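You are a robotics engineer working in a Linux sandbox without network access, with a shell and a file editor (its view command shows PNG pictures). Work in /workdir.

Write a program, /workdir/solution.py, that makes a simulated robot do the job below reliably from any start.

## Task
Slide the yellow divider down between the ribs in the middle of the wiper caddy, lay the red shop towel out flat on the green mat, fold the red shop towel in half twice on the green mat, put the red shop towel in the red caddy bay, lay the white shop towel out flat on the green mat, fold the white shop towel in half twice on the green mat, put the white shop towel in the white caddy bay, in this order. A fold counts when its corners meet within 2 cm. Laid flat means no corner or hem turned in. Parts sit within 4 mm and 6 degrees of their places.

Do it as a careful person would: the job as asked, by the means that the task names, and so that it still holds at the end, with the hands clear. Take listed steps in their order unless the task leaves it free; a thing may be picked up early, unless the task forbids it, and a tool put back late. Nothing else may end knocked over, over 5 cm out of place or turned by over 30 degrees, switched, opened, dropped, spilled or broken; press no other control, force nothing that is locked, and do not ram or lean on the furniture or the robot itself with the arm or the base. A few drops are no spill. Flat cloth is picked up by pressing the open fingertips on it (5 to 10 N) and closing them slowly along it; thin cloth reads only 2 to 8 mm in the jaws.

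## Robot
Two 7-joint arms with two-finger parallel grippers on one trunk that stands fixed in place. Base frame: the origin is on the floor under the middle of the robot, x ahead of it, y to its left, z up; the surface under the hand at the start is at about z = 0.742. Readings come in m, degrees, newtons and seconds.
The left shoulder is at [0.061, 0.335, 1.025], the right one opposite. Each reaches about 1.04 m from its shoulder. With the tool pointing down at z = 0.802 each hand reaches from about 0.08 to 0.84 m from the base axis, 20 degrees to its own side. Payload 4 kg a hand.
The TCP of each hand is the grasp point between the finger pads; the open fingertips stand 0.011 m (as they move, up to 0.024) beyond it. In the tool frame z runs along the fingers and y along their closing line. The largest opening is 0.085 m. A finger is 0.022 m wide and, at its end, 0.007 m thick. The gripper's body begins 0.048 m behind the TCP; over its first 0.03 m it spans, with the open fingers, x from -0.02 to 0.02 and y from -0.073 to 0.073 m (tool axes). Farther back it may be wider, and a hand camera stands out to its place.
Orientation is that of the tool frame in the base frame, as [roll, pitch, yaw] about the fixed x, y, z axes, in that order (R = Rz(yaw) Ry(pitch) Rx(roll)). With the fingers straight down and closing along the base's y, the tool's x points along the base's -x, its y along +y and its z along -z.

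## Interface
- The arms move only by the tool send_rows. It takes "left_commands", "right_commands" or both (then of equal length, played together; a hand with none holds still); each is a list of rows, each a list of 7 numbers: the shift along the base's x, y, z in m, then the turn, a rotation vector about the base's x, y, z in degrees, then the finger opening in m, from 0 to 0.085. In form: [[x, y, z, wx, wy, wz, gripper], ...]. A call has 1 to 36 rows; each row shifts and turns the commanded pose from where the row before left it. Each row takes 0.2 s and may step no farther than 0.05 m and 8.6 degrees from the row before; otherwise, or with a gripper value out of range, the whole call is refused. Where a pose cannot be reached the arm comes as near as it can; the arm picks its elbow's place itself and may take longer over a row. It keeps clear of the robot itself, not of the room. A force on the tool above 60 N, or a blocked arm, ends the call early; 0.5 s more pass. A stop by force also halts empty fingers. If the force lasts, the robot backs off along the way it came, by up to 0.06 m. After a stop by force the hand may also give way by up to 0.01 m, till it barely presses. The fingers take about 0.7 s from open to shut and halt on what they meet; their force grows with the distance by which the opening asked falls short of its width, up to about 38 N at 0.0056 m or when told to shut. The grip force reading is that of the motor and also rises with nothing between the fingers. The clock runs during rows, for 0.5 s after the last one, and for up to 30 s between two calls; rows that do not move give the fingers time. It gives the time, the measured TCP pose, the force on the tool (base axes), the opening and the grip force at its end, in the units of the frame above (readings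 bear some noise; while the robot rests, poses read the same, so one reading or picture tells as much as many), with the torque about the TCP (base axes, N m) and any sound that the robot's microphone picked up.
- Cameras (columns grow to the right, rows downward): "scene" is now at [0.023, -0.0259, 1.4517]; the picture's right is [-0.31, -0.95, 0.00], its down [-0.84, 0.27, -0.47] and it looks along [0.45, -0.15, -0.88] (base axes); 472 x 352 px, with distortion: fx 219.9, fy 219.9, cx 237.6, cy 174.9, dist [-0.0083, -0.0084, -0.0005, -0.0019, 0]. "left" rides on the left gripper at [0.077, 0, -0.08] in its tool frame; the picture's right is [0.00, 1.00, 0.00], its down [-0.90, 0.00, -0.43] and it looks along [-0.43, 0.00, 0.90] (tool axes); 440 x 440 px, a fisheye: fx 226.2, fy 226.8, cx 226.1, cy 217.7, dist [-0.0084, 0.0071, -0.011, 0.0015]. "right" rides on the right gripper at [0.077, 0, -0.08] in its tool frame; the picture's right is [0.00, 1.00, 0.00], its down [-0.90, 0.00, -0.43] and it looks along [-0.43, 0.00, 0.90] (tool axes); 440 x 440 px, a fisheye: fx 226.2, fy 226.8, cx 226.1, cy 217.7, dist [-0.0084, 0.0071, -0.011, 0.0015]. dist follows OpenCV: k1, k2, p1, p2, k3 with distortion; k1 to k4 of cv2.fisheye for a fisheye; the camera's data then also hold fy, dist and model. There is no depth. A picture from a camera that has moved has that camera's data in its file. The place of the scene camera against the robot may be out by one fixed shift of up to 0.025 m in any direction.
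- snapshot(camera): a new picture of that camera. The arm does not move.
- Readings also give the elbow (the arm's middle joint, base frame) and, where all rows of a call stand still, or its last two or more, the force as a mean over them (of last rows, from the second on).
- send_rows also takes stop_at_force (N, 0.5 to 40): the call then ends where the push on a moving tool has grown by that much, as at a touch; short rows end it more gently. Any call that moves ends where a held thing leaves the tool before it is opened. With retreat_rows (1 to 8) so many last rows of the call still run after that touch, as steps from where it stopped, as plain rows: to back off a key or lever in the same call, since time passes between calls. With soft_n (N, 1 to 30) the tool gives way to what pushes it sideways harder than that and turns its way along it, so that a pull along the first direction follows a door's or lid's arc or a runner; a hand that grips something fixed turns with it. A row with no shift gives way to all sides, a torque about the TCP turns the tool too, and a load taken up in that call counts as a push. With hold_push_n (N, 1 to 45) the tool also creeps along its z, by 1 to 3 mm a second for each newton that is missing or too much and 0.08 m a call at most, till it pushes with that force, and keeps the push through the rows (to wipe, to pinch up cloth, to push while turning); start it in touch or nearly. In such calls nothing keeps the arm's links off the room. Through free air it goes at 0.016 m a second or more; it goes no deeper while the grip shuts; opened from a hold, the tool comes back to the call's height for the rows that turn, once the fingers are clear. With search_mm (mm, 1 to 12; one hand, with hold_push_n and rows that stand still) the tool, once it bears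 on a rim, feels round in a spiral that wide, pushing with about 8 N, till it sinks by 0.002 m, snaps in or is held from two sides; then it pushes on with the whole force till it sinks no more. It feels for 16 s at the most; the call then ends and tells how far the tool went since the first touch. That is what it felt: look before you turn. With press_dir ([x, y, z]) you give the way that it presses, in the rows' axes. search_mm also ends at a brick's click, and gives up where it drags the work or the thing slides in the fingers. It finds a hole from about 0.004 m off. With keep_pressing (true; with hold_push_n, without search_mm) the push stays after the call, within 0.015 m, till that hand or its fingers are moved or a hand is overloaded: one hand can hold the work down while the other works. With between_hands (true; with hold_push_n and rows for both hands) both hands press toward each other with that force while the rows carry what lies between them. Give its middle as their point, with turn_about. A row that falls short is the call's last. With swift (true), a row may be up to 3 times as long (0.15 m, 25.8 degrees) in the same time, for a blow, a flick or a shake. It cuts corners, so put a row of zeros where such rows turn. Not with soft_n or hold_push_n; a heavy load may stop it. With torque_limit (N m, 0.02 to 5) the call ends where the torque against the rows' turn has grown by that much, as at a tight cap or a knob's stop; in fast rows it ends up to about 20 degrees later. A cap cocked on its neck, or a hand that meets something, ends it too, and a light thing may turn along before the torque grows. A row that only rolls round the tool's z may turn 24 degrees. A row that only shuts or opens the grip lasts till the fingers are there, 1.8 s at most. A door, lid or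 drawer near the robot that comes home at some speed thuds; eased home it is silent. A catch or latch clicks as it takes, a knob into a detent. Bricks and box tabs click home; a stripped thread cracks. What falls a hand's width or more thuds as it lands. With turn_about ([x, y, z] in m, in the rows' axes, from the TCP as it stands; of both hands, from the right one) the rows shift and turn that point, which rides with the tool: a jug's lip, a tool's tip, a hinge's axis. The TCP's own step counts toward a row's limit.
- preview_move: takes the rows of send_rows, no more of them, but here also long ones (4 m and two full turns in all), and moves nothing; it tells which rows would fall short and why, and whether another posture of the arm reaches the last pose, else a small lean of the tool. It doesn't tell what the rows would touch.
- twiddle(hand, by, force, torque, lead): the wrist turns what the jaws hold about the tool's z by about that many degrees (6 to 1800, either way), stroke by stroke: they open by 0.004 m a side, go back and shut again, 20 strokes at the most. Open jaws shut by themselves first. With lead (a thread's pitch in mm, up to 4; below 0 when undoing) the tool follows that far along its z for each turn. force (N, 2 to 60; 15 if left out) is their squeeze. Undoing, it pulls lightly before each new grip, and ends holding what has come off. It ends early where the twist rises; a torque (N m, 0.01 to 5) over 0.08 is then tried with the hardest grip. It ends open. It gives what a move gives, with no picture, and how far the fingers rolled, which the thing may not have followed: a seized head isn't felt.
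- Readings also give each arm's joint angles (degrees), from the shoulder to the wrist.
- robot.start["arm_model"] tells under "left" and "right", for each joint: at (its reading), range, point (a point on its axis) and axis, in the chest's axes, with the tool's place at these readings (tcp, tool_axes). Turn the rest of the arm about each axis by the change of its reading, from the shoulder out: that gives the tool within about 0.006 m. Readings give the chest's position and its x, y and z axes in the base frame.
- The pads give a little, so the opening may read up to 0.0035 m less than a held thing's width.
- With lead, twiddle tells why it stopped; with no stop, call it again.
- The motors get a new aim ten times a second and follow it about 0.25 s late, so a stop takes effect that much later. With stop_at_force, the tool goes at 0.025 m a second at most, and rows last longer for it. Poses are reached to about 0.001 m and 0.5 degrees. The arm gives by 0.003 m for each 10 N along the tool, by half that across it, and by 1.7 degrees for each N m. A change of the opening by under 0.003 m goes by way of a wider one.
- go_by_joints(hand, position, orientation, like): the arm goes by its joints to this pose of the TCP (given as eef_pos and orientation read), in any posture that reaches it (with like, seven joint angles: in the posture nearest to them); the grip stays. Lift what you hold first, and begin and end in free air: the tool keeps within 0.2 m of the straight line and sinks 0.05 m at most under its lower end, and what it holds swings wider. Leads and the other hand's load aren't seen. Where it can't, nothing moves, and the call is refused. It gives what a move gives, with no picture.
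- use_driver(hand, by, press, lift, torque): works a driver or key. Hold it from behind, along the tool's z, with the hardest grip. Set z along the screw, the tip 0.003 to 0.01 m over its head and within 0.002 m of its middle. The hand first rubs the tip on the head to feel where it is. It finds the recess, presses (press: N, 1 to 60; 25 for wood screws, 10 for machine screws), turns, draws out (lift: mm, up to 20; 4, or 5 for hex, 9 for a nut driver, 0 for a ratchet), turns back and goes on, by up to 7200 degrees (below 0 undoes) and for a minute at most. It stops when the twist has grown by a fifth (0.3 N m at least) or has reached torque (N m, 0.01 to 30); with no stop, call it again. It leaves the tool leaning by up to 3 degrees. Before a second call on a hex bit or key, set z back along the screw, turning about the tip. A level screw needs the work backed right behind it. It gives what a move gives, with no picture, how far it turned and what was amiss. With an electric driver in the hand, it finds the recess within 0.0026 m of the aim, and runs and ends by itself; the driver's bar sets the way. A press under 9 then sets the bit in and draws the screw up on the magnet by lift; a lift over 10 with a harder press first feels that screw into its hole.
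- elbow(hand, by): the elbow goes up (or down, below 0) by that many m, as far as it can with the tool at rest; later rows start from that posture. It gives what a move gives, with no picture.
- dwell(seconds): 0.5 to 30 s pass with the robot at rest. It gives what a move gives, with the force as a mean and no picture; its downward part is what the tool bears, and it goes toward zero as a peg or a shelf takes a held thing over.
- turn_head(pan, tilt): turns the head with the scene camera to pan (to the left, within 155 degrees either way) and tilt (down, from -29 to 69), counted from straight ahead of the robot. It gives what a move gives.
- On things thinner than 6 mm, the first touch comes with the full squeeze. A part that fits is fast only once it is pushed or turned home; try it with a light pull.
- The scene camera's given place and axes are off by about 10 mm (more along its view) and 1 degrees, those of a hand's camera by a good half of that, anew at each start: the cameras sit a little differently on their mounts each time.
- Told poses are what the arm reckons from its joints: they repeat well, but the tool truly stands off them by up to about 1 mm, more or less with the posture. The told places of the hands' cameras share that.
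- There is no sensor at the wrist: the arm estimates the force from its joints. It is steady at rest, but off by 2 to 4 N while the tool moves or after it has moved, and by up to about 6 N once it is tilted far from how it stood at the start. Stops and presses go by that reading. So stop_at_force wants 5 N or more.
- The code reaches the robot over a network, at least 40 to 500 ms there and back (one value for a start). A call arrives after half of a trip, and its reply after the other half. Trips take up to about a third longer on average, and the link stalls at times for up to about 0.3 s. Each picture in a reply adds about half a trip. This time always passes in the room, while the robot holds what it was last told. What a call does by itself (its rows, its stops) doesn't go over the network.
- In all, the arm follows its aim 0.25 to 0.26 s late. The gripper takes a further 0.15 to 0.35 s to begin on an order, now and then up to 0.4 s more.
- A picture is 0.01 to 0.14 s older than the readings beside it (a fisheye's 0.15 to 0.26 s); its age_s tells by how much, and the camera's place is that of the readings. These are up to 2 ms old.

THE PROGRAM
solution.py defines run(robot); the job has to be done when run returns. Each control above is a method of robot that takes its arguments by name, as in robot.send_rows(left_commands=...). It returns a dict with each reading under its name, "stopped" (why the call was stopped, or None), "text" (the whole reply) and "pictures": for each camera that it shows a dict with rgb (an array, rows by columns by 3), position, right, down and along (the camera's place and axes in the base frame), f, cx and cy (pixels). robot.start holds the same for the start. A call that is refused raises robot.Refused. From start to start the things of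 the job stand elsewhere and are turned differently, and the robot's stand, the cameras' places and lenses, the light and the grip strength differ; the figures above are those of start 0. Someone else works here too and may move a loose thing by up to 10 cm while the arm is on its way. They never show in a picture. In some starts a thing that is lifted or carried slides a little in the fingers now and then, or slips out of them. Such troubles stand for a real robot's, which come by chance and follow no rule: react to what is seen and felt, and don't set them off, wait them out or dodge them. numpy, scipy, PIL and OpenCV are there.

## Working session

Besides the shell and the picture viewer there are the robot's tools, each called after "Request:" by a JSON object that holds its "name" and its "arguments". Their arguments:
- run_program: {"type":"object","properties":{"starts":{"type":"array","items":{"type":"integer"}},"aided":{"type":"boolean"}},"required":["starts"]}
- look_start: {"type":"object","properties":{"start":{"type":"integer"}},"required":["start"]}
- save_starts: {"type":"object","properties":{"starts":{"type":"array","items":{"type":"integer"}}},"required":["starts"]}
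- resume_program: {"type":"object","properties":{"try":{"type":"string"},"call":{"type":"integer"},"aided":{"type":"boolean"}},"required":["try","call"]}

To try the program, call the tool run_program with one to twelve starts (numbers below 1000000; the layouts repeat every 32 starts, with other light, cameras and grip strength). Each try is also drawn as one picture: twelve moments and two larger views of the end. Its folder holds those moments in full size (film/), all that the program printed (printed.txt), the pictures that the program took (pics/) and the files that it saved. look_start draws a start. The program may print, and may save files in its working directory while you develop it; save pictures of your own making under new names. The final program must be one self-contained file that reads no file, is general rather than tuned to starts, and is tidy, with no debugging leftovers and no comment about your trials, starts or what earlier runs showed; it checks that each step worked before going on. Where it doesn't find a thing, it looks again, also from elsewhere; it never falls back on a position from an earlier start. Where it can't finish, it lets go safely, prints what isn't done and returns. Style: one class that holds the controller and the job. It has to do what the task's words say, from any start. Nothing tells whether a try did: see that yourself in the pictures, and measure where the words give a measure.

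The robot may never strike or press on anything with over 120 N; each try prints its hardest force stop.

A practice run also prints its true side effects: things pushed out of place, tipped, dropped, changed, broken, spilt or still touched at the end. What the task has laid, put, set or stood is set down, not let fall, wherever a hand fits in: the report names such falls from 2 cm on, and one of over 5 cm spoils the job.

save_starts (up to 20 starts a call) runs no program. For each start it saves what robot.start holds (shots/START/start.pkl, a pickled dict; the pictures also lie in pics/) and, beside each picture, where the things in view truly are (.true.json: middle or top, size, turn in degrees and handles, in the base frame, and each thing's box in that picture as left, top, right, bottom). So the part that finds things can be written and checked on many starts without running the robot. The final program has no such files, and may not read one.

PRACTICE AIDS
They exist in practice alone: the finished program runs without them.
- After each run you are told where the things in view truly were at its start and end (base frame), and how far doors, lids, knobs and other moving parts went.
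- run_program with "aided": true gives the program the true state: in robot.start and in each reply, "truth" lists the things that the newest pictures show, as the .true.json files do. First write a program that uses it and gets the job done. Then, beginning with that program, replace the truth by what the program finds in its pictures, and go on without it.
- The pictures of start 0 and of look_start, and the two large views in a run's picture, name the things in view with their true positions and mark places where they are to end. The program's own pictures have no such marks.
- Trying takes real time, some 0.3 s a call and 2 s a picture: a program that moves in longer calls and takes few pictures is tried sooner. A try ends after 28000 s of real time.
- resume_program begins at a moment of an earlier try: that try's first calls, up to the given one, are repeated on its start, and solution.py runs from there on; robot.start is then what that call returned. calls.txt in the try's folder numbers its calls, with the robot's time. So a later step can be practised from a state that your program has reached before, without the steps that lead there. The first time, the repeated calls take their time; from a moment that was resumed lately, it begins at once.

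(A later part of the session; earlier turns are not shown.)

Request:
{"name": "run_program", "arguments": {"starts": [0], "aided": true}}

```text
start 0: the program ran to its end; ended at 8 s after 12 calls; force stops 0; side effects: none; picture: runs/004_start0/film.png
truly, at the start (base frame, m): yellow divider middle [0.709, -0.208, 0.774], turned -84.0 degrees; red shop towel middle [0.43, 0.181, 0.754], its own corners [[0.352, 0.239, 0.746], [0.381, 0.156, 0.766], [0.532, 0.128, 0.741], [0.481, 0.27, 0.741]], 28% lying open; green mat top [0.483, -0.14, 0.742], turned -90.0 degrees; red caddy bay top [0.62, -0.475, 0.744], turned -90.0 degrees; white shop towel middle [0.657, 0.178, 0.751], its own corners [[0.567, 0.087, 0.741], [0.718, 0.078, 0.741], [0.767, 0.245, 0.741], [0.629, 0.257, 0.759]], 33% lying open; white caddy bay top [0.42, -0.475, 0.744], turned -90.0 degrees; wiper caddy middle [0.52, -0.475, 0.762], turned -90.0 degrees; divider rest middle [0.709, -0.208, 0.751], turned -84.0 degrees
truly, at the end (base frame, m): yellow divider middle [0.709, -0.208, 0.774], turned -84.0 degrees; red shop towel middle [0.43, 0.181, 0.754], its own corners [[0.352, 0.239, 0.746], [0.381, 0.156, 0.766], [0.532, 0.128, 0.741], [0.481, 0.27, 0.741]], 28% lying open; green mat top [0.483, -0.14, 0.742], turned -90.0 degrees; red caddy bay top [0.62, -0.475, 0.744], turned -90.0 degrees; white shop towel middle [0.657, 0.178, 0.751], its own corners [[0.567, 0.087, 0.741], [0.718, 0.078, 0.741], [0.767, 0.245, 0.741], [0.629, 0.257, 0.759]], 33% lying open; white caddy bay top [0.42, -0.475, 0.744], turned -90.0 degrees; wiper caddy middle [0.52, -0.475, 0.762], turned -90.0 degrees; divider rest middle [0.709, -0.208, 0.751], turned -84.0 degrees
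0]
chest position: [0.0, 0.0, 1.0248]
chest axes: [[1.0, 0.0, 0.0], [0.0, 1.0, 0.0], [0.0, 0.0, 1.0]]
head pan, tilt: [-18.2, 62.0]
snap real 0.8 ['stopped', 'text', 'taken', 'truth', 'pictures'] taken
snap real 0.9 ['stopped', 'text', 'taken', 'truth', 'pictures'] taken
rows 12 real 1.4 [] t: 6.9
left_eef_pos: [0.6803, 0.1797, 0.9099]
left_orientation: [-179.9, -10.0, 179.9]
left_wrist_force: [0.6, -0.4, 0.6]
left_wrist_torque: [0.07, 0.03, 0.12]
left_finger_gap: 0.0851
left_grasp_force: 0.1
left_joint angles: [9.0, 64.3, -17.8, 26.0, 13.1, 100.2, 163.2]
left_elbow: [0.4351, 0.277, 1.2089]
right_eef_pos: [0.5336, -0.5266, 0.8326]
right_orientation: [-179.7, 0.1, -152.0]
right_wrist_force: [0.4, 0.9, 0.2]
right_wrist_torque: [-0.14, 0.03, -0.07]
right_finger_gap: 0.0851
right_grasp_force: 0.1
right_joint angles: [-55.5, 90.5, -110.3, 88.7, 91.4, 110.2, 175.2]
right_elbow: [0.2869, -0.6851, 1.027]
right hand out of reach, approached as far as the arm can: row 5 (row 5: joint 7 at its end (1 is at the shoulder); short by 0.007 m and 7.0 degrees)
left joints allow a turn about the tool's z of: [10.0, -350.0]
right joints allow a turn about the tool's z of: [350.0, 0.0]
chest position: [0.0, 0.0, 1.0248]
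chest axes: [[1.0, 0.0, 0.0], [0.0, 1.0, 0.0], [0.0, 0.0, 1.0]]
head pan, tilt: [-18.2, 62.0]
snap real 0.9 ['stopped', 'text', 'taken', 'truth', 'pictures'] taken
snap real 0.8 ['stopped', 'text', 'taken', 'truth', 'pictures'] taken
rows 9 real 0.5 [] t: 8.2
left_eef_pos: [0.6803, 0.1799, 0.91]
left_orientation: [-180.0, -10.0, 179.9]
left_wrist_force: [0.5, -0.4, 0.2]
left_wrist_torque: [0.14, 0.05, 0.12]
left_finger_gap: 0.0851
left_grasp_force: 0.1
left_joint angles: [9.0, 64.3, -17.8, 26.0, 13.1, 100.3, 163.1]
left_elbow: [0.4351, 0.277, 1.2089]
right_eef_pos: [0.5344, -0.5245, 0.8327]
right_orientation: [-179.6, 0.1, -151.5]
right_wrist_force: [-0.4, 0.9, 0.0]
right_wrist_torque: [-0.11, -0.2, -0.01]
right_finger_gap: 0.0851
right_grasp_force: 0.1
right_joint angles: [-55.2, 90.4, -110.2, 88.7, 91.3, 110.1, 175.3]
right_elbow: [0.2879, -0.684, 1.028]
right hand out of reach, approached as far as the arm can: row 1 (row 1: joint 7 at its end (1 is at the shoulder); short by 0.039 m and 7.0 degrees)
right joints allow a turn about the tool's z of: [350.0, 0.0]
chest position: [0.0, 0.0, 1.0248]
chest axes: [[1.0, 0.0, 0.0], [0.0, 1.0, 0.0], [0.0, 0.0, 1.0]]
head pan, tilt: [-18.2, 62.0]
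snap real 1.0 ['stopped', 'text', 'taken', 'truth', 'pictures'] taken
```

```bash
cd /workdir; ls -R runs/004_start0; cat runs/004_start0/calls.txt; grep -v -e chest -e head runs/004_start0/printed.txt | head -50
```

```text
runs/004_start0:
calls.txt
film
film.png
pics
printed.txt
solution.py

runs/004_start0/film:
00_0s.png
01_0s.png
02_3s.png
03_3s.png
04_3s.png
05_3s.png
06_8s.png
07_8s.png
08_8s.png
09_8s.png
10_8s.png
11_8s.png

runs/004_start0/pics:
000_left.json
000_left.png
000_right.json
000_right.png
000_scene.json
000_scene.png
002_right.json
002_right.png
003_left.json
003_left.png
004_scene.json
004_scene.png
006_right.json
006_right.png
007_left.json
007_left.png
009_right.json
009_right.png
010_left.json
010_left.png
013_right.json
013_right.png
1 2.0 s send_rows
2 2.2 s snapshot
3 2.4 s snapshot
4 2.6 s snapshot
5 4.5 s send_rows
6 4.6 s snapshot
7 4.8 s snapshot
8 6.9 s send_rows
9 7.1 s snapshot
10 7.3 s snapshot
11 8.2 s send_rows
12 8.3 s snapshot
['Refused', 'start']
rows 7 real 1.4 [] t: 2.0
left_eef_pos: [0.449, 0.1797, 0.8796]
left_orientation: [180.0, -0.1, -179.9]
left_wrist_force: [0.2, -2.4, 2.0]
left_wrist_torque: [0.3, 0.17, 0.08]
left_finger_gap: 0.0851
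left_grasp_force: 0.1
left_joint angles: [5.9, 28.2, -21.1, 105.8, 13.2, 48.5, 146.4]
left_elbow: [0.2559, 0.3149, 1.3973]
right_eef_pos: [0.5197, -0.4751, 0.8996]
right_orientation: [179.8, 0.0, 180.0]
right_wrist_force: [0.8, -0.5, 1.1]
right_wrist_torque: [-0.04, 0.09, 0.02]
right_finger_gap: 0.0851
right_grasp_force: 0.0
right_joint angles: [-53.1, 49.2, -65.7, 90.5, 46.4, 71.5, 159.3]
right_elbow: [0.2418, -0.5868, 1.3039]
left joints allow a turn about the tool's z of: [80.0, -360.0]
right joints allow a turn about the tool's z of: [360.0, -30.0]
snap real 0.8 ['stopped', 'text', 'taken', 'truth', 'pictures'] taken
snap real 0.7 ['stopped', 'text', 'taken', 'truth', 'pictures'] taken
snap real 0.8 ['stopped', 'text', 'taken', 'truth', 'pictures'] taken
rows 6 real 1.7 [] t: 4.5
left_eef_pos: [0.6807, 0.1805, 0.8805]
left_orientation: [179.9, -0.2, -179.9]
left_wrist_force: [-0.9, -0.5, 0.8]
left_wrist_torque: [0.12, -0.15, 0.05]
left_finger_gap: 0.0851
left_grasp_force: 0.1
left_joint angles: [6.7, 54.7, -17.8, 52.0, 15.0, 75.3, 158.8]
left_elbow: [0.4009, 0.2959, 1.2689]
right_eef_pos: [0.5403, -0.5501, 0.8299]
right_orientation: [179.9, 0.0, 180.0]
right_wrist_force: [-1.0, 1.0, -0.9]
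right_wrist_torque: [-0.07, -0.08, -0.02]
right_finger_gap: 0.0851
right_grasp_force: 0.0
right_joint angles: [-55.2, 58.5, -61.1, 85.0, 53.2, 68.6, 165.8]
right_elbow: [0.256, -0.6271, 1.2489]
left joints allow a turn about the tool's z of: [20.0, -360.0]
right joints allow a turn about the tool's z of: [360.0, -10.0]
snap real 0.8 ['stopped', 'text', 'taken', 'truth', 'pictures'] taken
snap real 0.9 ['stopped', 'text', 'taken', 'truth', 'pictures'] taken
rows 12 real 1.4 [] t: 6.9
left_eef_pos: [0.6803, 0.1797, 0.9099]
left_orientation: [-179.9, -10.0, 179.9]
left_wrist_force: [0.6, -0.4, 0.6]
left_wrist_torque: [0.07, 0.03, 0.12]
left_finger_gap: 0.0851
```

View /workdir/runs/004_start0/film.png

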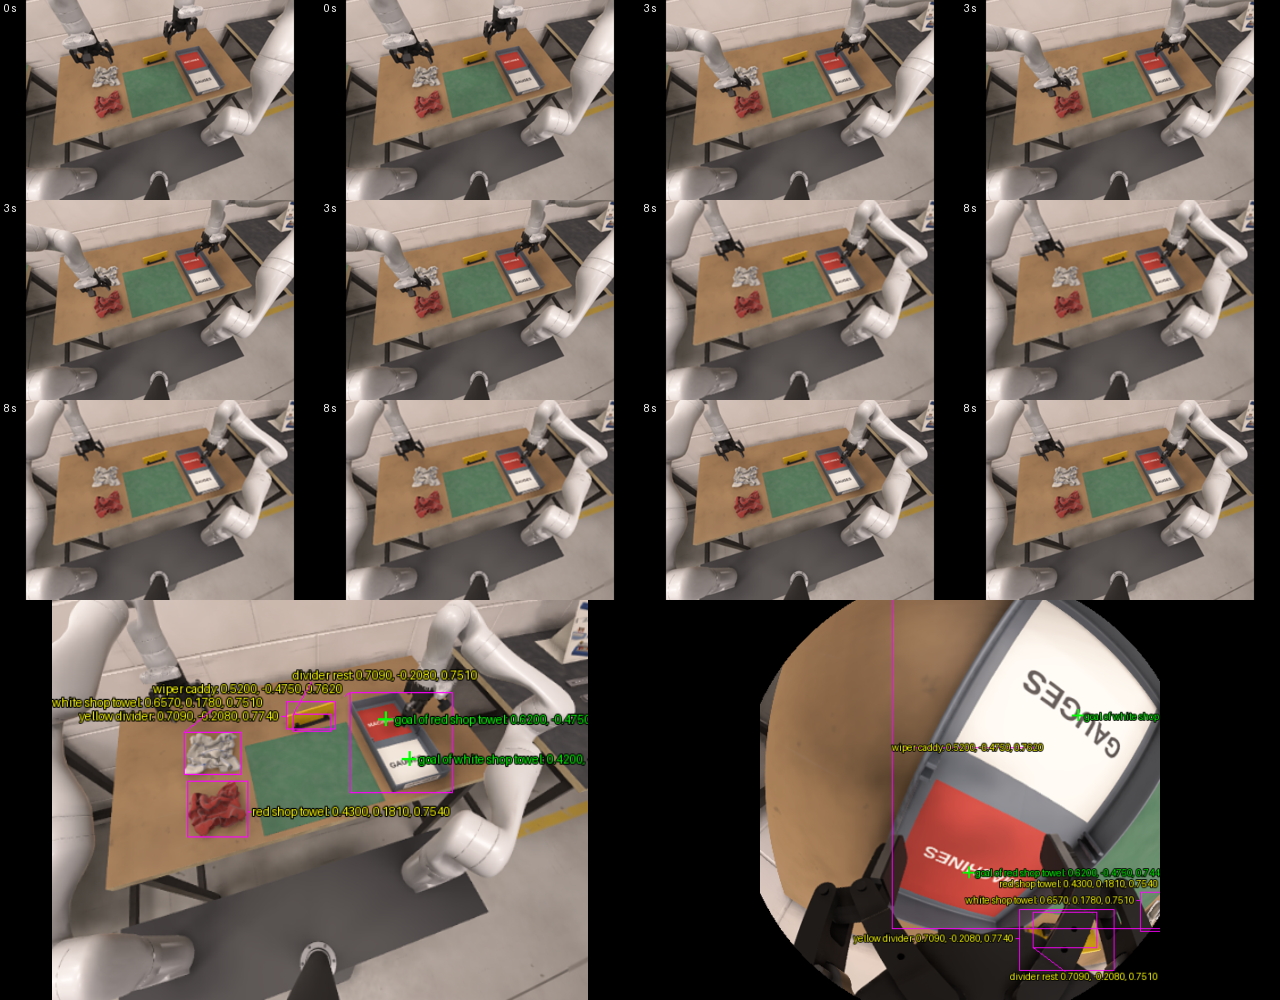

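```bash
cd /workdir; cat > mont.py <<'E'
import sys
from PIL import Image, ImageDraw
def mont(files,out,cols=2,size=800):
    ims=[Image.open(f).convert('RGB') for f in files]
    rows=(len(ims)+cols-1)//cols
    h=max(int(size*i.height/i.width) for i in ims)
    W=Image.new('RGB',(size*cols,h*rows))
    for k,(im,f) in enumerate(zip(ims,files)):
        im=im.resize((size,int(size*im.height/im.width)),Image.BICUBIC)
        ImageDraw.Draw(im).text((3,3),f.split('/')[-1][:-4],fill=(255,255,0))
        W.paste(im,(size*(k%cols),h*(k//cols)))
    W.save(out)
if __name__=='__main__':
    mont(sys.argv[3:],'/workdir/pics/m.png',int(sys.argv[1]),int(sys.argv[2]))
E
cd runs/004_start0/pics; python3 ../../../mont.py 2 800 002_right.png 003_left.png 006_right.png 007_left.png
```

```text
(no output)
```

View /workdir/pics/m.png

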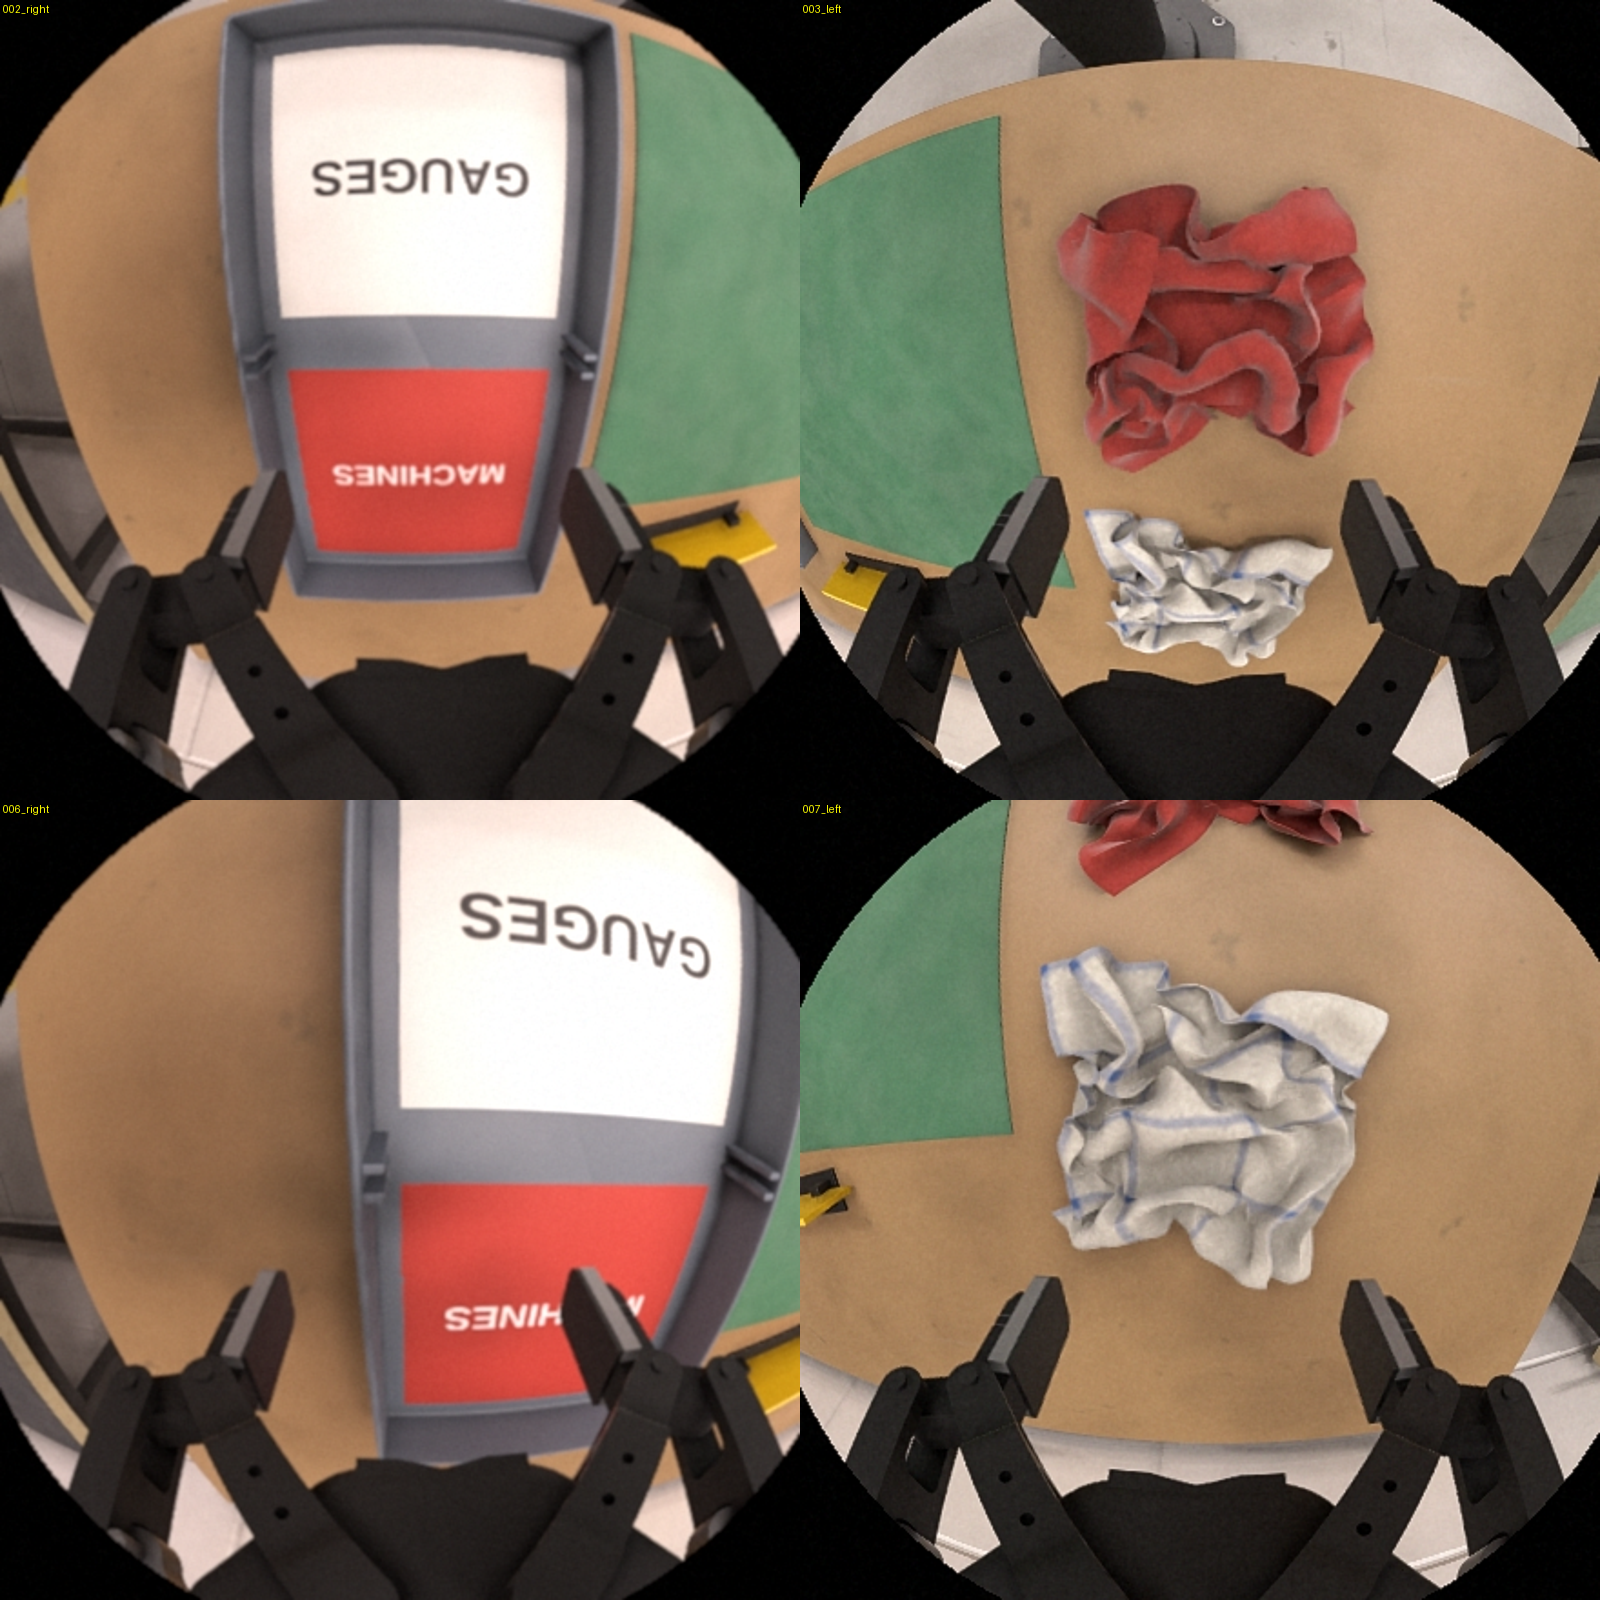

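```bash
mkdir -p /workdir/dev; cd /workdir; cat > dev/lib0.py <<'E'
import time
import numpy as np
import cv2
from scipy.spatial.transform import Rotation as Rot
np.set_printoptions(precision=4, suppress=True, linewidth=200)

def down(yaw=0.0, pitch=0.0, roll=0.0):
    return Rot.from_euler('z', yaw, degrees=True) * Rot.from_euler('y', pitch, degrees=True) * Rot.from_euler('x', roll, degrees=True) * Rot.from_euler('xyz', [180, 0, 180], degrees=True)

class J:
    def __init__(s, robot):
        s.r = robot; s.last = robot.start
        if 'left_eef_pos' not in s.last:
            s.last = robot.dwell(seconds=0.5)
        s.grip = {h: (0.0 if s.last[h+'_grasp_force'] > 10 else min(0.085, s.last[h + '_finger_gap'])) for h in ('left', 'right')}
        s.cmd = {h: s.pose(h) for h in ('left', 'right')}
        s.n = 0
    def pose(s, h):
        return np.array(s.last[h + '_eef_pos']), Rot.from_euler('xyz', s.last[h + '_orientation'], degrees=True)
    def brief(s, tag, t):
        r = s.last
        out = f"[{s.n}] {tag} t={r['t']} real={time.time()-t:.1f} stop={r['stopped']}"
        for h in ('left', 'right'):
            out += f"\n    {h[0]} p={r[h+'_eef_pos']} o={r[h+'_orientation']} F={r[h+'_wrist_force']} gap={r[h+'_finger_gap']} g={r[h+'_grasp_force']} j7={r[h+'_joint angles'][6]}"
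        extra = [l for l in r['text'].split('\n') if not l.startswith(('t:', 'left_', 'right_', 'chest', 'head', 'left joints allow', 'right joints allow'))]
        print(out, *extra)
    def send(s, rows, tag='', **kw):
        n = len(next(iter(rows.values())))
        for i in range(0, n, 36):
            t = time.time()
            s.last = s.r.send_rows(**{h + '_commands': [[float(v) for v in r] for r in rr[i:i+36]] for h, rr in rows.items()}, **kw)
            s.n += 1
            for h, rr in rows.items():
                p, R = s.cmd[h]
                for r in rr[i:i+36]:
                    p = p + r[:3]; R = Rot.from_rotvec(r[3:6], degrees=True) * R
                s.cmd[h] = p, R; s.grip[h] = rr[min(i+35, n-1)][6]
                pm, Rm = s.pose(h)
                if s.last['stopped'] or kw.get('hold_push_n') or np.linalg.norm(pm - p) > 0.006:
                    s.cmd[h] = pm, (R if (Rm * R.inv()).magnitude() < 0.05 else Rm)
            s.brief(tag + f' rows={n}', t)
            if s.last['stopped']: break
    def path(s, legs, tag='', **kw):
        """legs: list of dict(hand=(p,R,grip) , step=, n=)"""
        hands = [h for h in ('left', 'right') if any(h in l for l in legs)]
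        cur = {h: (*s.cmd[h], s.grip[h]) for h in hands}
        rows = {h: [] for h in hands}
        for l in legs:
            n = l.get('n', 1); d = {}
            for h in hands:
                g = list(l.get(h, ())) + [None] * 3
                p = cur[h][0] if g[0] is None else np.array(g[0], float)
                R = cur[h][1] if g[1] is None else g[1]
                w = cur[h][2] if g[2] is None else g[2]
                dp = p - cur[h][0]; dr = (R * cur[h][1].inv()).as_rotvec(degrees=True)
                n = max(n, int(np.ceil(np.linalg.norm(dp) / l.get('step', 0.045))), int(np.ceil(np.linalg.norm(dr) / l.get('turn', 8.2))))
                d[h] = dp, dr, cur[h][2], w
                cur[h] = p, R, w
            for h, (dp, dr, w0, w) in d.items():
                for i in range(n):
                    rows[h].append(np.r_[dp / n, dr / n, w0 + (w - w0) * (i + 1) / n if l.get('ramp') else w])
        s.send(rows, tag, **kw)
    def move(s, tag='', opts={}, **leg):
        s.path([leg], tag, **opts)
    def snap(s, *cams):
        for c in cams:
            r = s.r.snapshot(camera=c); s.n += 1
            s.truth = {t['name']: t for t in r.get('truth', [])} if 'truth' in r else {}
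        return r['pictures'][c]
    def tw(s, name):
        t = s.truth.get(name + ' shop towel')
        if t: print('   TRUTH', name, t['own_corners'], 'open', t['lies_open'], 'top', t['top_z'])
        return np.array(t['own_corners']) if t else None
E
cat > dev/e1.py <<'E'
def run(robot):
    j = J(robot)
    p = np.array([0.362, 0.232, 0.80])
    j.move('above', left=(p + [0,0,0.05], down(60), 0.04), right=([0.45,-0.2,1.0], down(0)))
    j.snap('left')
    j.move('down', left=(p + [0,0,-0.015],))
    j.move('touch', opts=dict(stop_at_force=6), left=(p + [0,0,-0.06],), step=0.005)
    j.snap('left')
    j.move('close', opts=dict(hold_push_n=7), left=(None, None, 0.0), n=10, ramp=True)
    j.snap('left')
    j.move('lift', left=(p + [0,0,0.08],), step=0.02)
    j.snap('left', 'scene'); j.tw('red')
    j.move('lift', left=([0.45,0.1,1.2],), right=([0.45,-0.15,1.0], down(-90+0, 0)), step=0.04)
    j.snap('left', 'right', 'scene'); j.tw('red')
    j.move('wait', left=(None,), n=10)
    j.snap('scene'); j.tw('red')
E
cat dev/lib0.py dev/e1.py > solution.py
```

```text
(no output)
```

Request:
{"name": "run_program", "arguments": {"starts": [0], "aided": true}}

```text
start 0: the program ran to its end; ended at 19 s after 16 calls; force stops 0; side effects: shop wiper is still touched; picture: runs/005_start0/film.png
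truly, at the start (base frame, m): yellow divider middle [0.709, -0.208, 0.774], turned -84.0 degrees; red shop towel middle [0.43, 0.181, 0.754], its own corners [[0.352, 0.239, 0.746], [0.381, 0.156, 0.766], [0.532, 0.128, 0.741], [0.481, 0.27, 0.741]], 28% lying open; green mat top [0.483, -0.14, 0.742], turned -90.0 degrees; red caddy bay top [0.62, -0.475, 0.744], turned -90.0 degrees; white shop towel middle [0.657, 0.178, 0.751], its own corners [[0.567, 0.087, 0.741], [0.718, 0.078, 0.741], [0.767, 0.245, 0.741], [0.629, 0.257, 0.759]], 33% lying open; white caddy bay top [0.42, -0.475, 0.744], turned -90.0 degrees; wiper caddy middle [0.52, -0.475, 0.762], turned -90.0 degrees; divider rest middle [0.709, -0.208, 0.751], turned -84.0 degrees
truly, at the end (base frame, m): yellow divider middle [0.709, -0.208, 0.774], turned -84.0 degrees; red shop towel middle [0.452, 0.1, 1.021], its own corners [[0.448, 0.1, 1.197], [0.485, 0.033, 0.928], [0.492, 0.077, 0.854], [0.416, 0.082, 0.99]], 10% lying open; green mat top [0.483, -0.14, 0.742], turned -90.0 degrees; red caddy bay top [0.62, -0.475, 0.744], turned -90.0 degrees; white shop towel middle [0.657, 0.178, 0.751], its own corners [[0.567, 0.087, 0.741], [0.718, 0.078, 0.741], [0.767, 0.245, 0.741], [0.629, 0.257, 0.759]], 33% lying open; white caddy bay top [0.42, -0.475, 0.744], turned -90.0 degrees; divider rest middle [0.709, -0.208, 0.751], turned -84.0 degrees; wiper caddy middle [0.52, -0.475, 0.762], turned -90.0 degrees
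[1] above rows=8 t=2.2 real=1.4 stop=None
    l p=[0.3613, 0.2321, 0.8498] o=[-179.8, 0.0, -120.0] F=[1.1, -0.6, 2.2] gap=0.0403 g=0.3 j7=96.3
    r p=[0.4493, -0.2006, 0.9996] o=[-179.9, 0.0, -179.9] F=[0.5, -1.5, 0.6] gap=0.0851 g=0.0 j7=130.0
[3] down rows=2 t=3.5 real=1.4 stop=None
    l p=[0.3618, 0.2309, 0.7845] o=[-179.9, 0.0, -120.2] F=[-0.2, -1.6, 0.7] gap=0.0403 g=0.0 j7=92.8
    r p=[0.4496, -0.2007, 1.0] o=[180.0, 0.0, 180.0] F=[0.1, -0.8, -0.4] gap=0.0851 g=0.0 j7=130.0
[4] touch rows=10 t=5.5 real=5.8 stop=stopped in row 7 (left hand): the force on the tool changed by as much as was asked; the commanded pose now lies on the row's line, as far along as the tool got
    l p=[0.3615, 0.2317, 0.765] o=[-179.7, 0.0, -120.2] F=[0.4, -0.5, 3.9] gap=0.0403 g=0.0 j7=91.9
    r p=[0.4495, -0.1998, 1.0003] o=[180.0, 0.0, 180.0] F=[-0.7, -0.9, 0.3] gap=0.0851 g=0.0 j7=130.0 stopped in row 7 (left hand): the force on the tool changed by as much as was asked; the commanded pose now lies on the row's line, as far along as the tool got
[6] close rows=10 t=9.8 real=12.7 stop=None
    l p=[0.3629, 0.2312, 0.7666] o=[-179.6, 0.2, -120.0] F=[-0.4, -1.6, 6.1] gap=0.0024 g=37.6 j7=91.5
    r p=[0.4495, -0.1998, 1.0003] o=[180.0, 0.0, 180.0] F=[-0.1, -0.2, 0.3] gap=0.0851 g=0.0 j7=130.0
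[8] lift rows=6 t=11.9 real=7.3 stop=None
    l p=[0.3601, 0.2322, 0.8785] o=[-179.8, 0.2, -119.9] F=[0.1, -0.3, -0.1] gap=0.0024 g=37.8 j7=96.0
    r p=[0.4495, -0.1998, 1.0003] o=[180.0, 0.0, 180.0] F=[-0.8, -0.9, 0.0] gap=0.0851 g=0.0 j7=130.0
   TRUTH red [[0.36, 0.231, 0.878], [0.384, 0.168, 0.779], [0.534, 0.127, 0.741], [0.457, 0.263, 0.741]] open 0.32 top 0.878
[11] lift rows=11 t=15.1 real=9.8 stop=None
    l p=[0.4482, 0.1013, 1.1982] o=[-179.9, 0.3, -119.8] F=[-1.1, -0.6, 0.4] gap=0.0024 g=38.0 j7=84.7
    r p=[0.4491, -0.1498, 1.0006] o=[180.0, -0.1, 90.0] F=[-0.5, -0.6, -0.9] gap=0.0851 g=0.0 j7=48.2
   TRUTH red [[0.448, 0.1, 1.198], [0.481, 0.032, 0.927], [0.493, 0.078, 0.854], [0.417, 0.083, 0.99]] open 0.1 top 1.198
[15] wait rows=10 t=18.4 real=6.8 stop=None
    l p=[0.4481, 0.1011, 1.1981] o=[-179.8, 0.2, -119.9] F=[-0.4, 0.3, 0.9] gap=0.0024 g=37.9 j7=84.7
    r p=[0.4493, -0.1503, 1.0006] o=[180.0, -0.2, 90.2] F=[-0.8, 0.0, -0.9] gap=0.0851 g=0.1 j7=48.4
   TRUTH red [[0.448, 0.1, 1.197], [0.485, 0.033, 0.928], [0.493, 0.077, 0.854], [0.416, 0.082, 0.99]] open 0.1 top 1.197
```

```bash
cd /workdir/runs/005_start0/pics; ls *.png; python3 ../../../mont.py 3 520 $(ls *.png | tail -n +4)
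```

```text
000_left.png
000_right.png
000_scene.png
002_left.png
006_left.png
008_left.png
011_left.png
012_scene.png
014_left.png
015_right.png
016_scene.png
018_scene.png
```

View /workdir/pics/m.png

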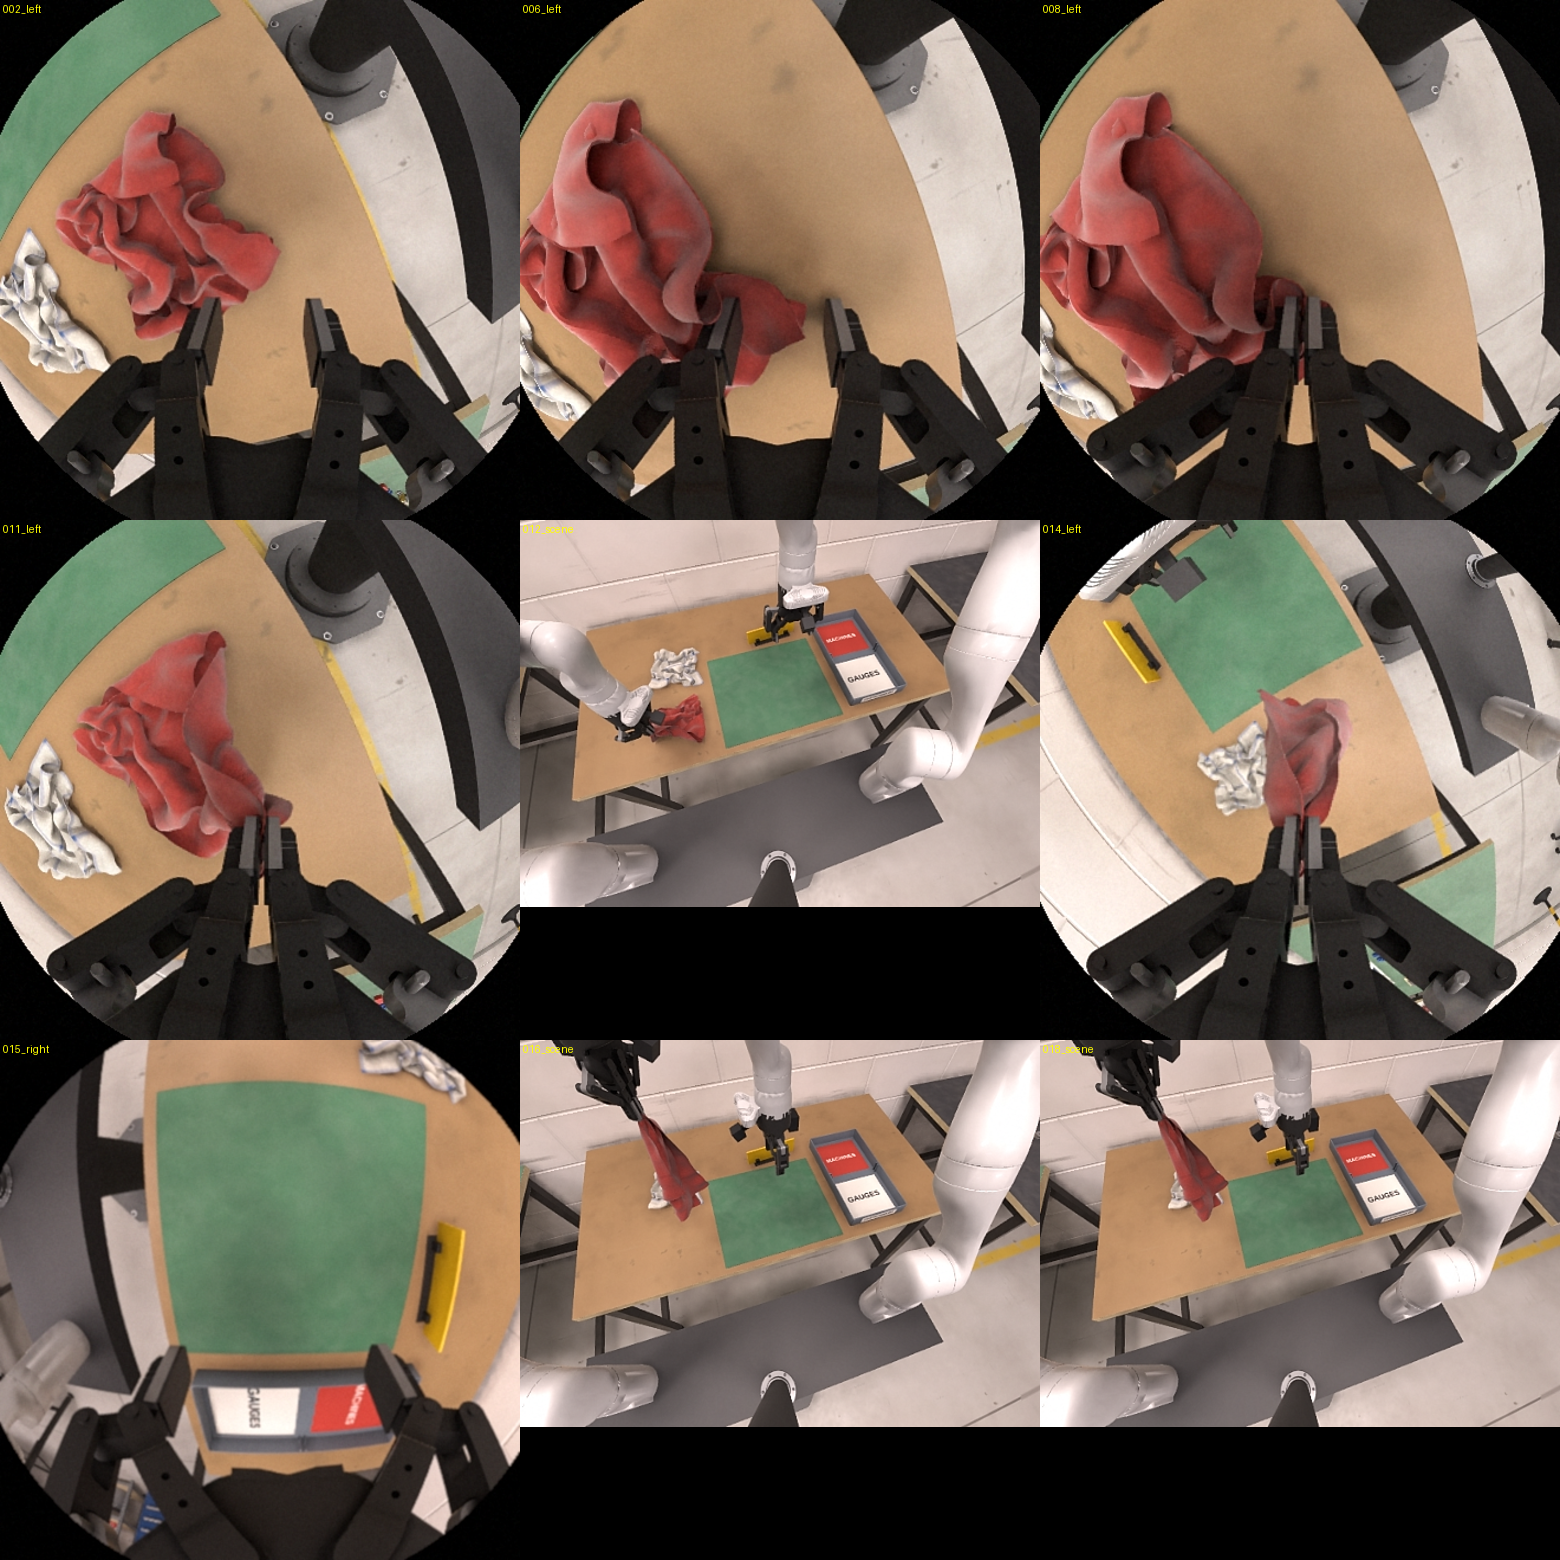

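```bash
cd /workdir; cat > dev/reach.py <<'E'
import json,pickle
import numpy as np
for s in range(32):
    T={}
    for c in ['scene','left','right']:
        for t in json.load(open(f'shots/{s}/pics/000_{c}.true.json'))['things']: T[t['name']]=t
    d=T['yellow divider']; c=np.array(d['centre']); a=np.radians(d['yaw']); u=np.array([np.cos(a),np.sin(a),0]); n=np.array([-u[1],u[0],0])
    out=[]
    for h,S in (('R',[0.06,-0.33,1.025]),('L',[0.06,0.33,1.025])):
        for offmax,tmax in ((0.0,0),(0.05,45),(0.08,60)):
            best=None
            for m in np.arange(0,40,1.):
                for off in np.linspace(-offmax,offmax,5):
                    for t in np.linspace(-tmax,tmax,13):
                        z=np.cos(np.radians(m))*(np.sin(np.radians(t))*u-np.cos(np.radians(t))*np.array([0,0,1]))+np.sin(np.radians(m))*n
                        p=c+off*u; p[2]=0.805
                        if np.linalg.norm(p-0.31*z-S)<0.728 and (best is None): best=(m,off,t)
                if best: break
            out.append(f'{h} {best[0]:.0f}/{best[1]:.2f}/{best[2]:.0f}' if best else f'{h} -')
    print(s,d['centre'],d['yaw'],' | '.join(out))
E
python3 dev/reach.py
```

```text
0 [0.709, -0.208, 0.774] -84.0 R 0/0.00/0 | R 0/-0.05/-45 | R 0/-0.08/-60 | L 37/0.00/0 | L 0/-0.05/30 | L 0/-0.08/20
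1 [0.764, -0.128, 0.774] -91.0 R 2/0.00/0 | R 0/-0.05/-45 | R 0/-0.08/-60 | L 27/0.00/0 | L 2/-0.05/45 | L 0/-0.08/50
2 [0.848, -0.038, 0.774] -89.0 R 24/0.00/0 | R 13/0.00/-45 | R 13/0.00/-60 | L 32/0.00/0 | L 12/-0.05/45 | L 11/-0.08/50
3 [0.84, -0.081, 0.774] -69.0 R 18/0.00/0 | R 18/-0.05/-8 | R 18/-0.08/-20 | L - | L 0/-0.05/38 | L 0/-0.08/30
4 [0.815, 0.009, 0.774] -98.0 R 24/0.00/0 | R 0/0.03/-45 | R 0/0.00/-60 | L 19/0.00/0 | L 12/0.00/45 | L 13/-0.08/20
5 [0.79, -0.019, 0.774] -86.0 R 14/0.00/0 | R 5/-0.03/-45 | R 5/-0.04/-60 | L 19/0.00/0 | L 0/-0.05/38 | L 0/-0.08/30
6 [0.821, -0.046, 0.774] -90.0 R 18/0.00/0 | R 7/0.00/-45 | R 7/0.00/-60 | L 27/0.00/0 | L 8/-0.05/45 | L 7/-0.08/50
7 [0.864, -0.214, 0.774] -97.0 R 18/0.00/0 | R 11/-0.05/-45 | R 11/-0.08/-50 | L - | L 33/-0.05/45 | L 30/-0.08/50
8 [0.854, -0.209, 0.774] -92.0 R 16/0.00/0 | R 12/-0.05/-45 | R 12/-0.08/-50 | L - | L 26/-0.05/45 | L 21/-0.08/60
9 [0.777, -0.09, 0.774] -87.0 R 7/0.00/0 | R 1/-0.05/-45 | R 1/-0.08/-60 | L 25/0.00/0 | L 0/-0.05/45 | L 0/-0.08/40
10 [0.802, -0.153, 0.774] -82.0 R 8/0.00/0 | R 7/-0.05/-45 | R 7/-0.08/-50 | L - | L 2/-0.05/45 | L 0/-0.08/50
11 [0.867, -0.152, 0.774] -57.0 R 21/0.00/0 | R 9/-0.05/38 | R 9/-0.08/40 | L - | L 0/-0.05/45 | L 0/-0.08/40
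12 [0.815, -0.106, 0.774] -83.0 R 13/0.00/0 | R 10/-0.05/-45 | R 10/-0.08/-60 | L 39/0.00/0 | L 3/-0.05/45 | L 0/-0.08/50
13 [0.758, -0.046, 0.774] -86.0 R 7/0.00/0 | R 0/-0.05/-45 | R 0/-0.08/-60 | L 16/0.00/0 | L 0/-0.05/22 | L 0/-0.08/20
14 [0.775, 0.025, 0.774] -104.0 R 20/0.00/0 | R 0/-0.05/-45 | R 0/-0.08/-60 | L 11/0.00/0 | L 8/-0.03/22 | L 8/-0.04/20
15 [0.788, -0.224, 0.774] -115.0 R 3/0.00/0 | R 0/-0.05/-45 | R 0/-0.08/-60 | L 39/0.00/0 | L 33/-0.05/22 | L 33/-0.08/20
16 [0.784, -0.115, 0.774] -108.0 R 8/0.00/0 | R 0/-0.05/-45 | R 0/-0.08/-60 | L 25/0.00/0 | L 19/-0.05/22 | L 19/-0.08/20
17 [0.729, -0.026, 0.774] -102.0 R 3/0.00/0 | R 0/-0.05/-45 | R 0/-0.08/-60 | L 7/0.00/0 | L 1/-0.05/22 | L 1/-0.08/20
18 [0.799, -0.27, 0.774] -96.0 R 4/0.00/0 | R 1/-0.05/-45 | R 1/-0.08/-50 | L - | L 23/-0.05/45 | L 19/-0.08/60
19 [0.758, -0.024, 0.774] -97.0 R 9/0.00/0 | R 0/-0.05/-45 | R 0/-0.08/-60 | L 12/0.00/0 | L 2/-0.05/38 | L 2/-0.08/30
20 [0.835, -0.032, 0.774] -62.0 R 21/0.00/0 | R 19/-0.05/8 | R 19/-0.08/0 | L - | L 0/-0.05/30 | L 0/-0.08/20
21 [0.859, -0.176, 0.774] -70.0 R 18/0.00/0 | R 15/-0.05/15 | R 15/-0.08/10 | L - | L 6/-0.05/45 | L 0/-0.08/50
22 [0.761, -0.142, 0.774] -76.0 R 1/0.00/0 | R 1/-0.05/-30 | R 1/-0.08/-30 | L - | L 0/-0.05/30 | L 0/-0.08/20
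23 [0.757, -0.262, 0.774] -88.0 R 0/0.00/0 | R 0/-0.05/-45 | R 0/-0.08/-60 | L - | L 7/-0.05/45 | L 1/-0.08/60
24 [0.853, -0.141, 0.774] -116.0 R 24/0.00/0 | R 0/-0.05/-45 | R 0/-0.08/-60 | L - | L 39/-0.05/-8 | L 39/-0.08/-10
25 [0.827, -0.153, 0.774] -106.0 R 14/0.00/0 | R 0/-0.05/-45 | R 0/-0.08/-60 | L 38/0.00/0 | L 28/-0.05/38 | L 28/-0.08/30
26 [0.836, -0.125, 0.774] -118.0 R 22/0.00/0 | R 0/-0.05/-45 | R 0/-0.08/-60 | L 34/0.00/0 | L 34/-0.05/-15 | L 34/-0.08/-20
27 [0.758, -0.175, 0.774] -97.0 R 0/0.00/0 | R 0/-0.05/-45 | R 0/-0.08/-60 | L 31/0.00/0 | L 8/-0.05/45 | L 7/-0.08/50
28 [0.81, -0.13, 0.774] -80.0 R 10/0.00/0 | R 9/-0.05/-30 | R 9/-0.08/-40 | L - | L 1/-0.05/45 | L 0/-0.08/40
29 [0.865, -0.166, 0.774] -126.0 R 30/0.00/0 | R 0/-0.05/-45 | R 0/-0.08/-60 | L - | L - | L -
30 [0.862, -0.088, 0.774] -101.0 R 25/0.00/0 | R 5/0.05/-45 | R 4/0.04/-60 | L 38/0.00/0 | L 27/-0.05/38 | L 27/-0.08/30
31 [0.813, -0.097, 0.774] -121.0 R 20/0.00/0 | R 0/-0.05/-45 | R 0/-0.08/-60 | L 27/0.00/0 | L 27/-0.05/-30 | L 27/-0.08/-30
```

```bash
cd /workdir; cat > dev/e2.py <<'E'
def pinch(j, goals, gap=0.04, zc=0.742):
    """goals: hand -> (xy, R)"""
    j.move('above', **{h: (np.r_[p[:2], 0.83], R, gap) for h, (p, R) in goals.items()})
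    j.move('down', **{h: (np.r_[p[:2], 0.770],) for h, (p, R) in goals.items()}, step=0.025)
    j.path([{**{h: (None,) for h in goals}, 'n': 3}, {**{h: (None, None, 0.0) for h in goals}, 'n': 6, 'ramp': True}], 'close', hold_push_n=7)

def run(robot):
    j = J(robot)
    j.snap('scene'); c = j.tw('red')
    T = {t['name']: t for t in robot.start['truth']}
    m = np.array(T['green mat']['top']); ctr = np.array(T['red shop towel']['centre'])
    p = ctr + [0, -0.05, 0]
    pinch(j, dict(left=(p, down(0))), gap=0.06)
    j.path([dict(left=(np.r_[p[:2], 0.785],), step=0.02), dict(left=([m[0] - 0.02, m[1] - 0.08, 0.785],), step=0.03), dict(left=([m[0] - 0.02, m[1] - 0.08, 0.772],)),
            dict(left=(None, None, 0.06), n=4), dict(left=([m[0] + 0.05, m[1], 0.95],))], 'drag')
    j.snap('left'); j.tw('red')
    j.move('go', left=([m[0] + 0.05, m[1] + 0.35, 0.95],))
    ctr = np.array(T['white shop towel']['centre'])
    j.snap('scene')
E
cat dev/lib0.py dev/e2.py > solution.py
```

```text
(no output)
```

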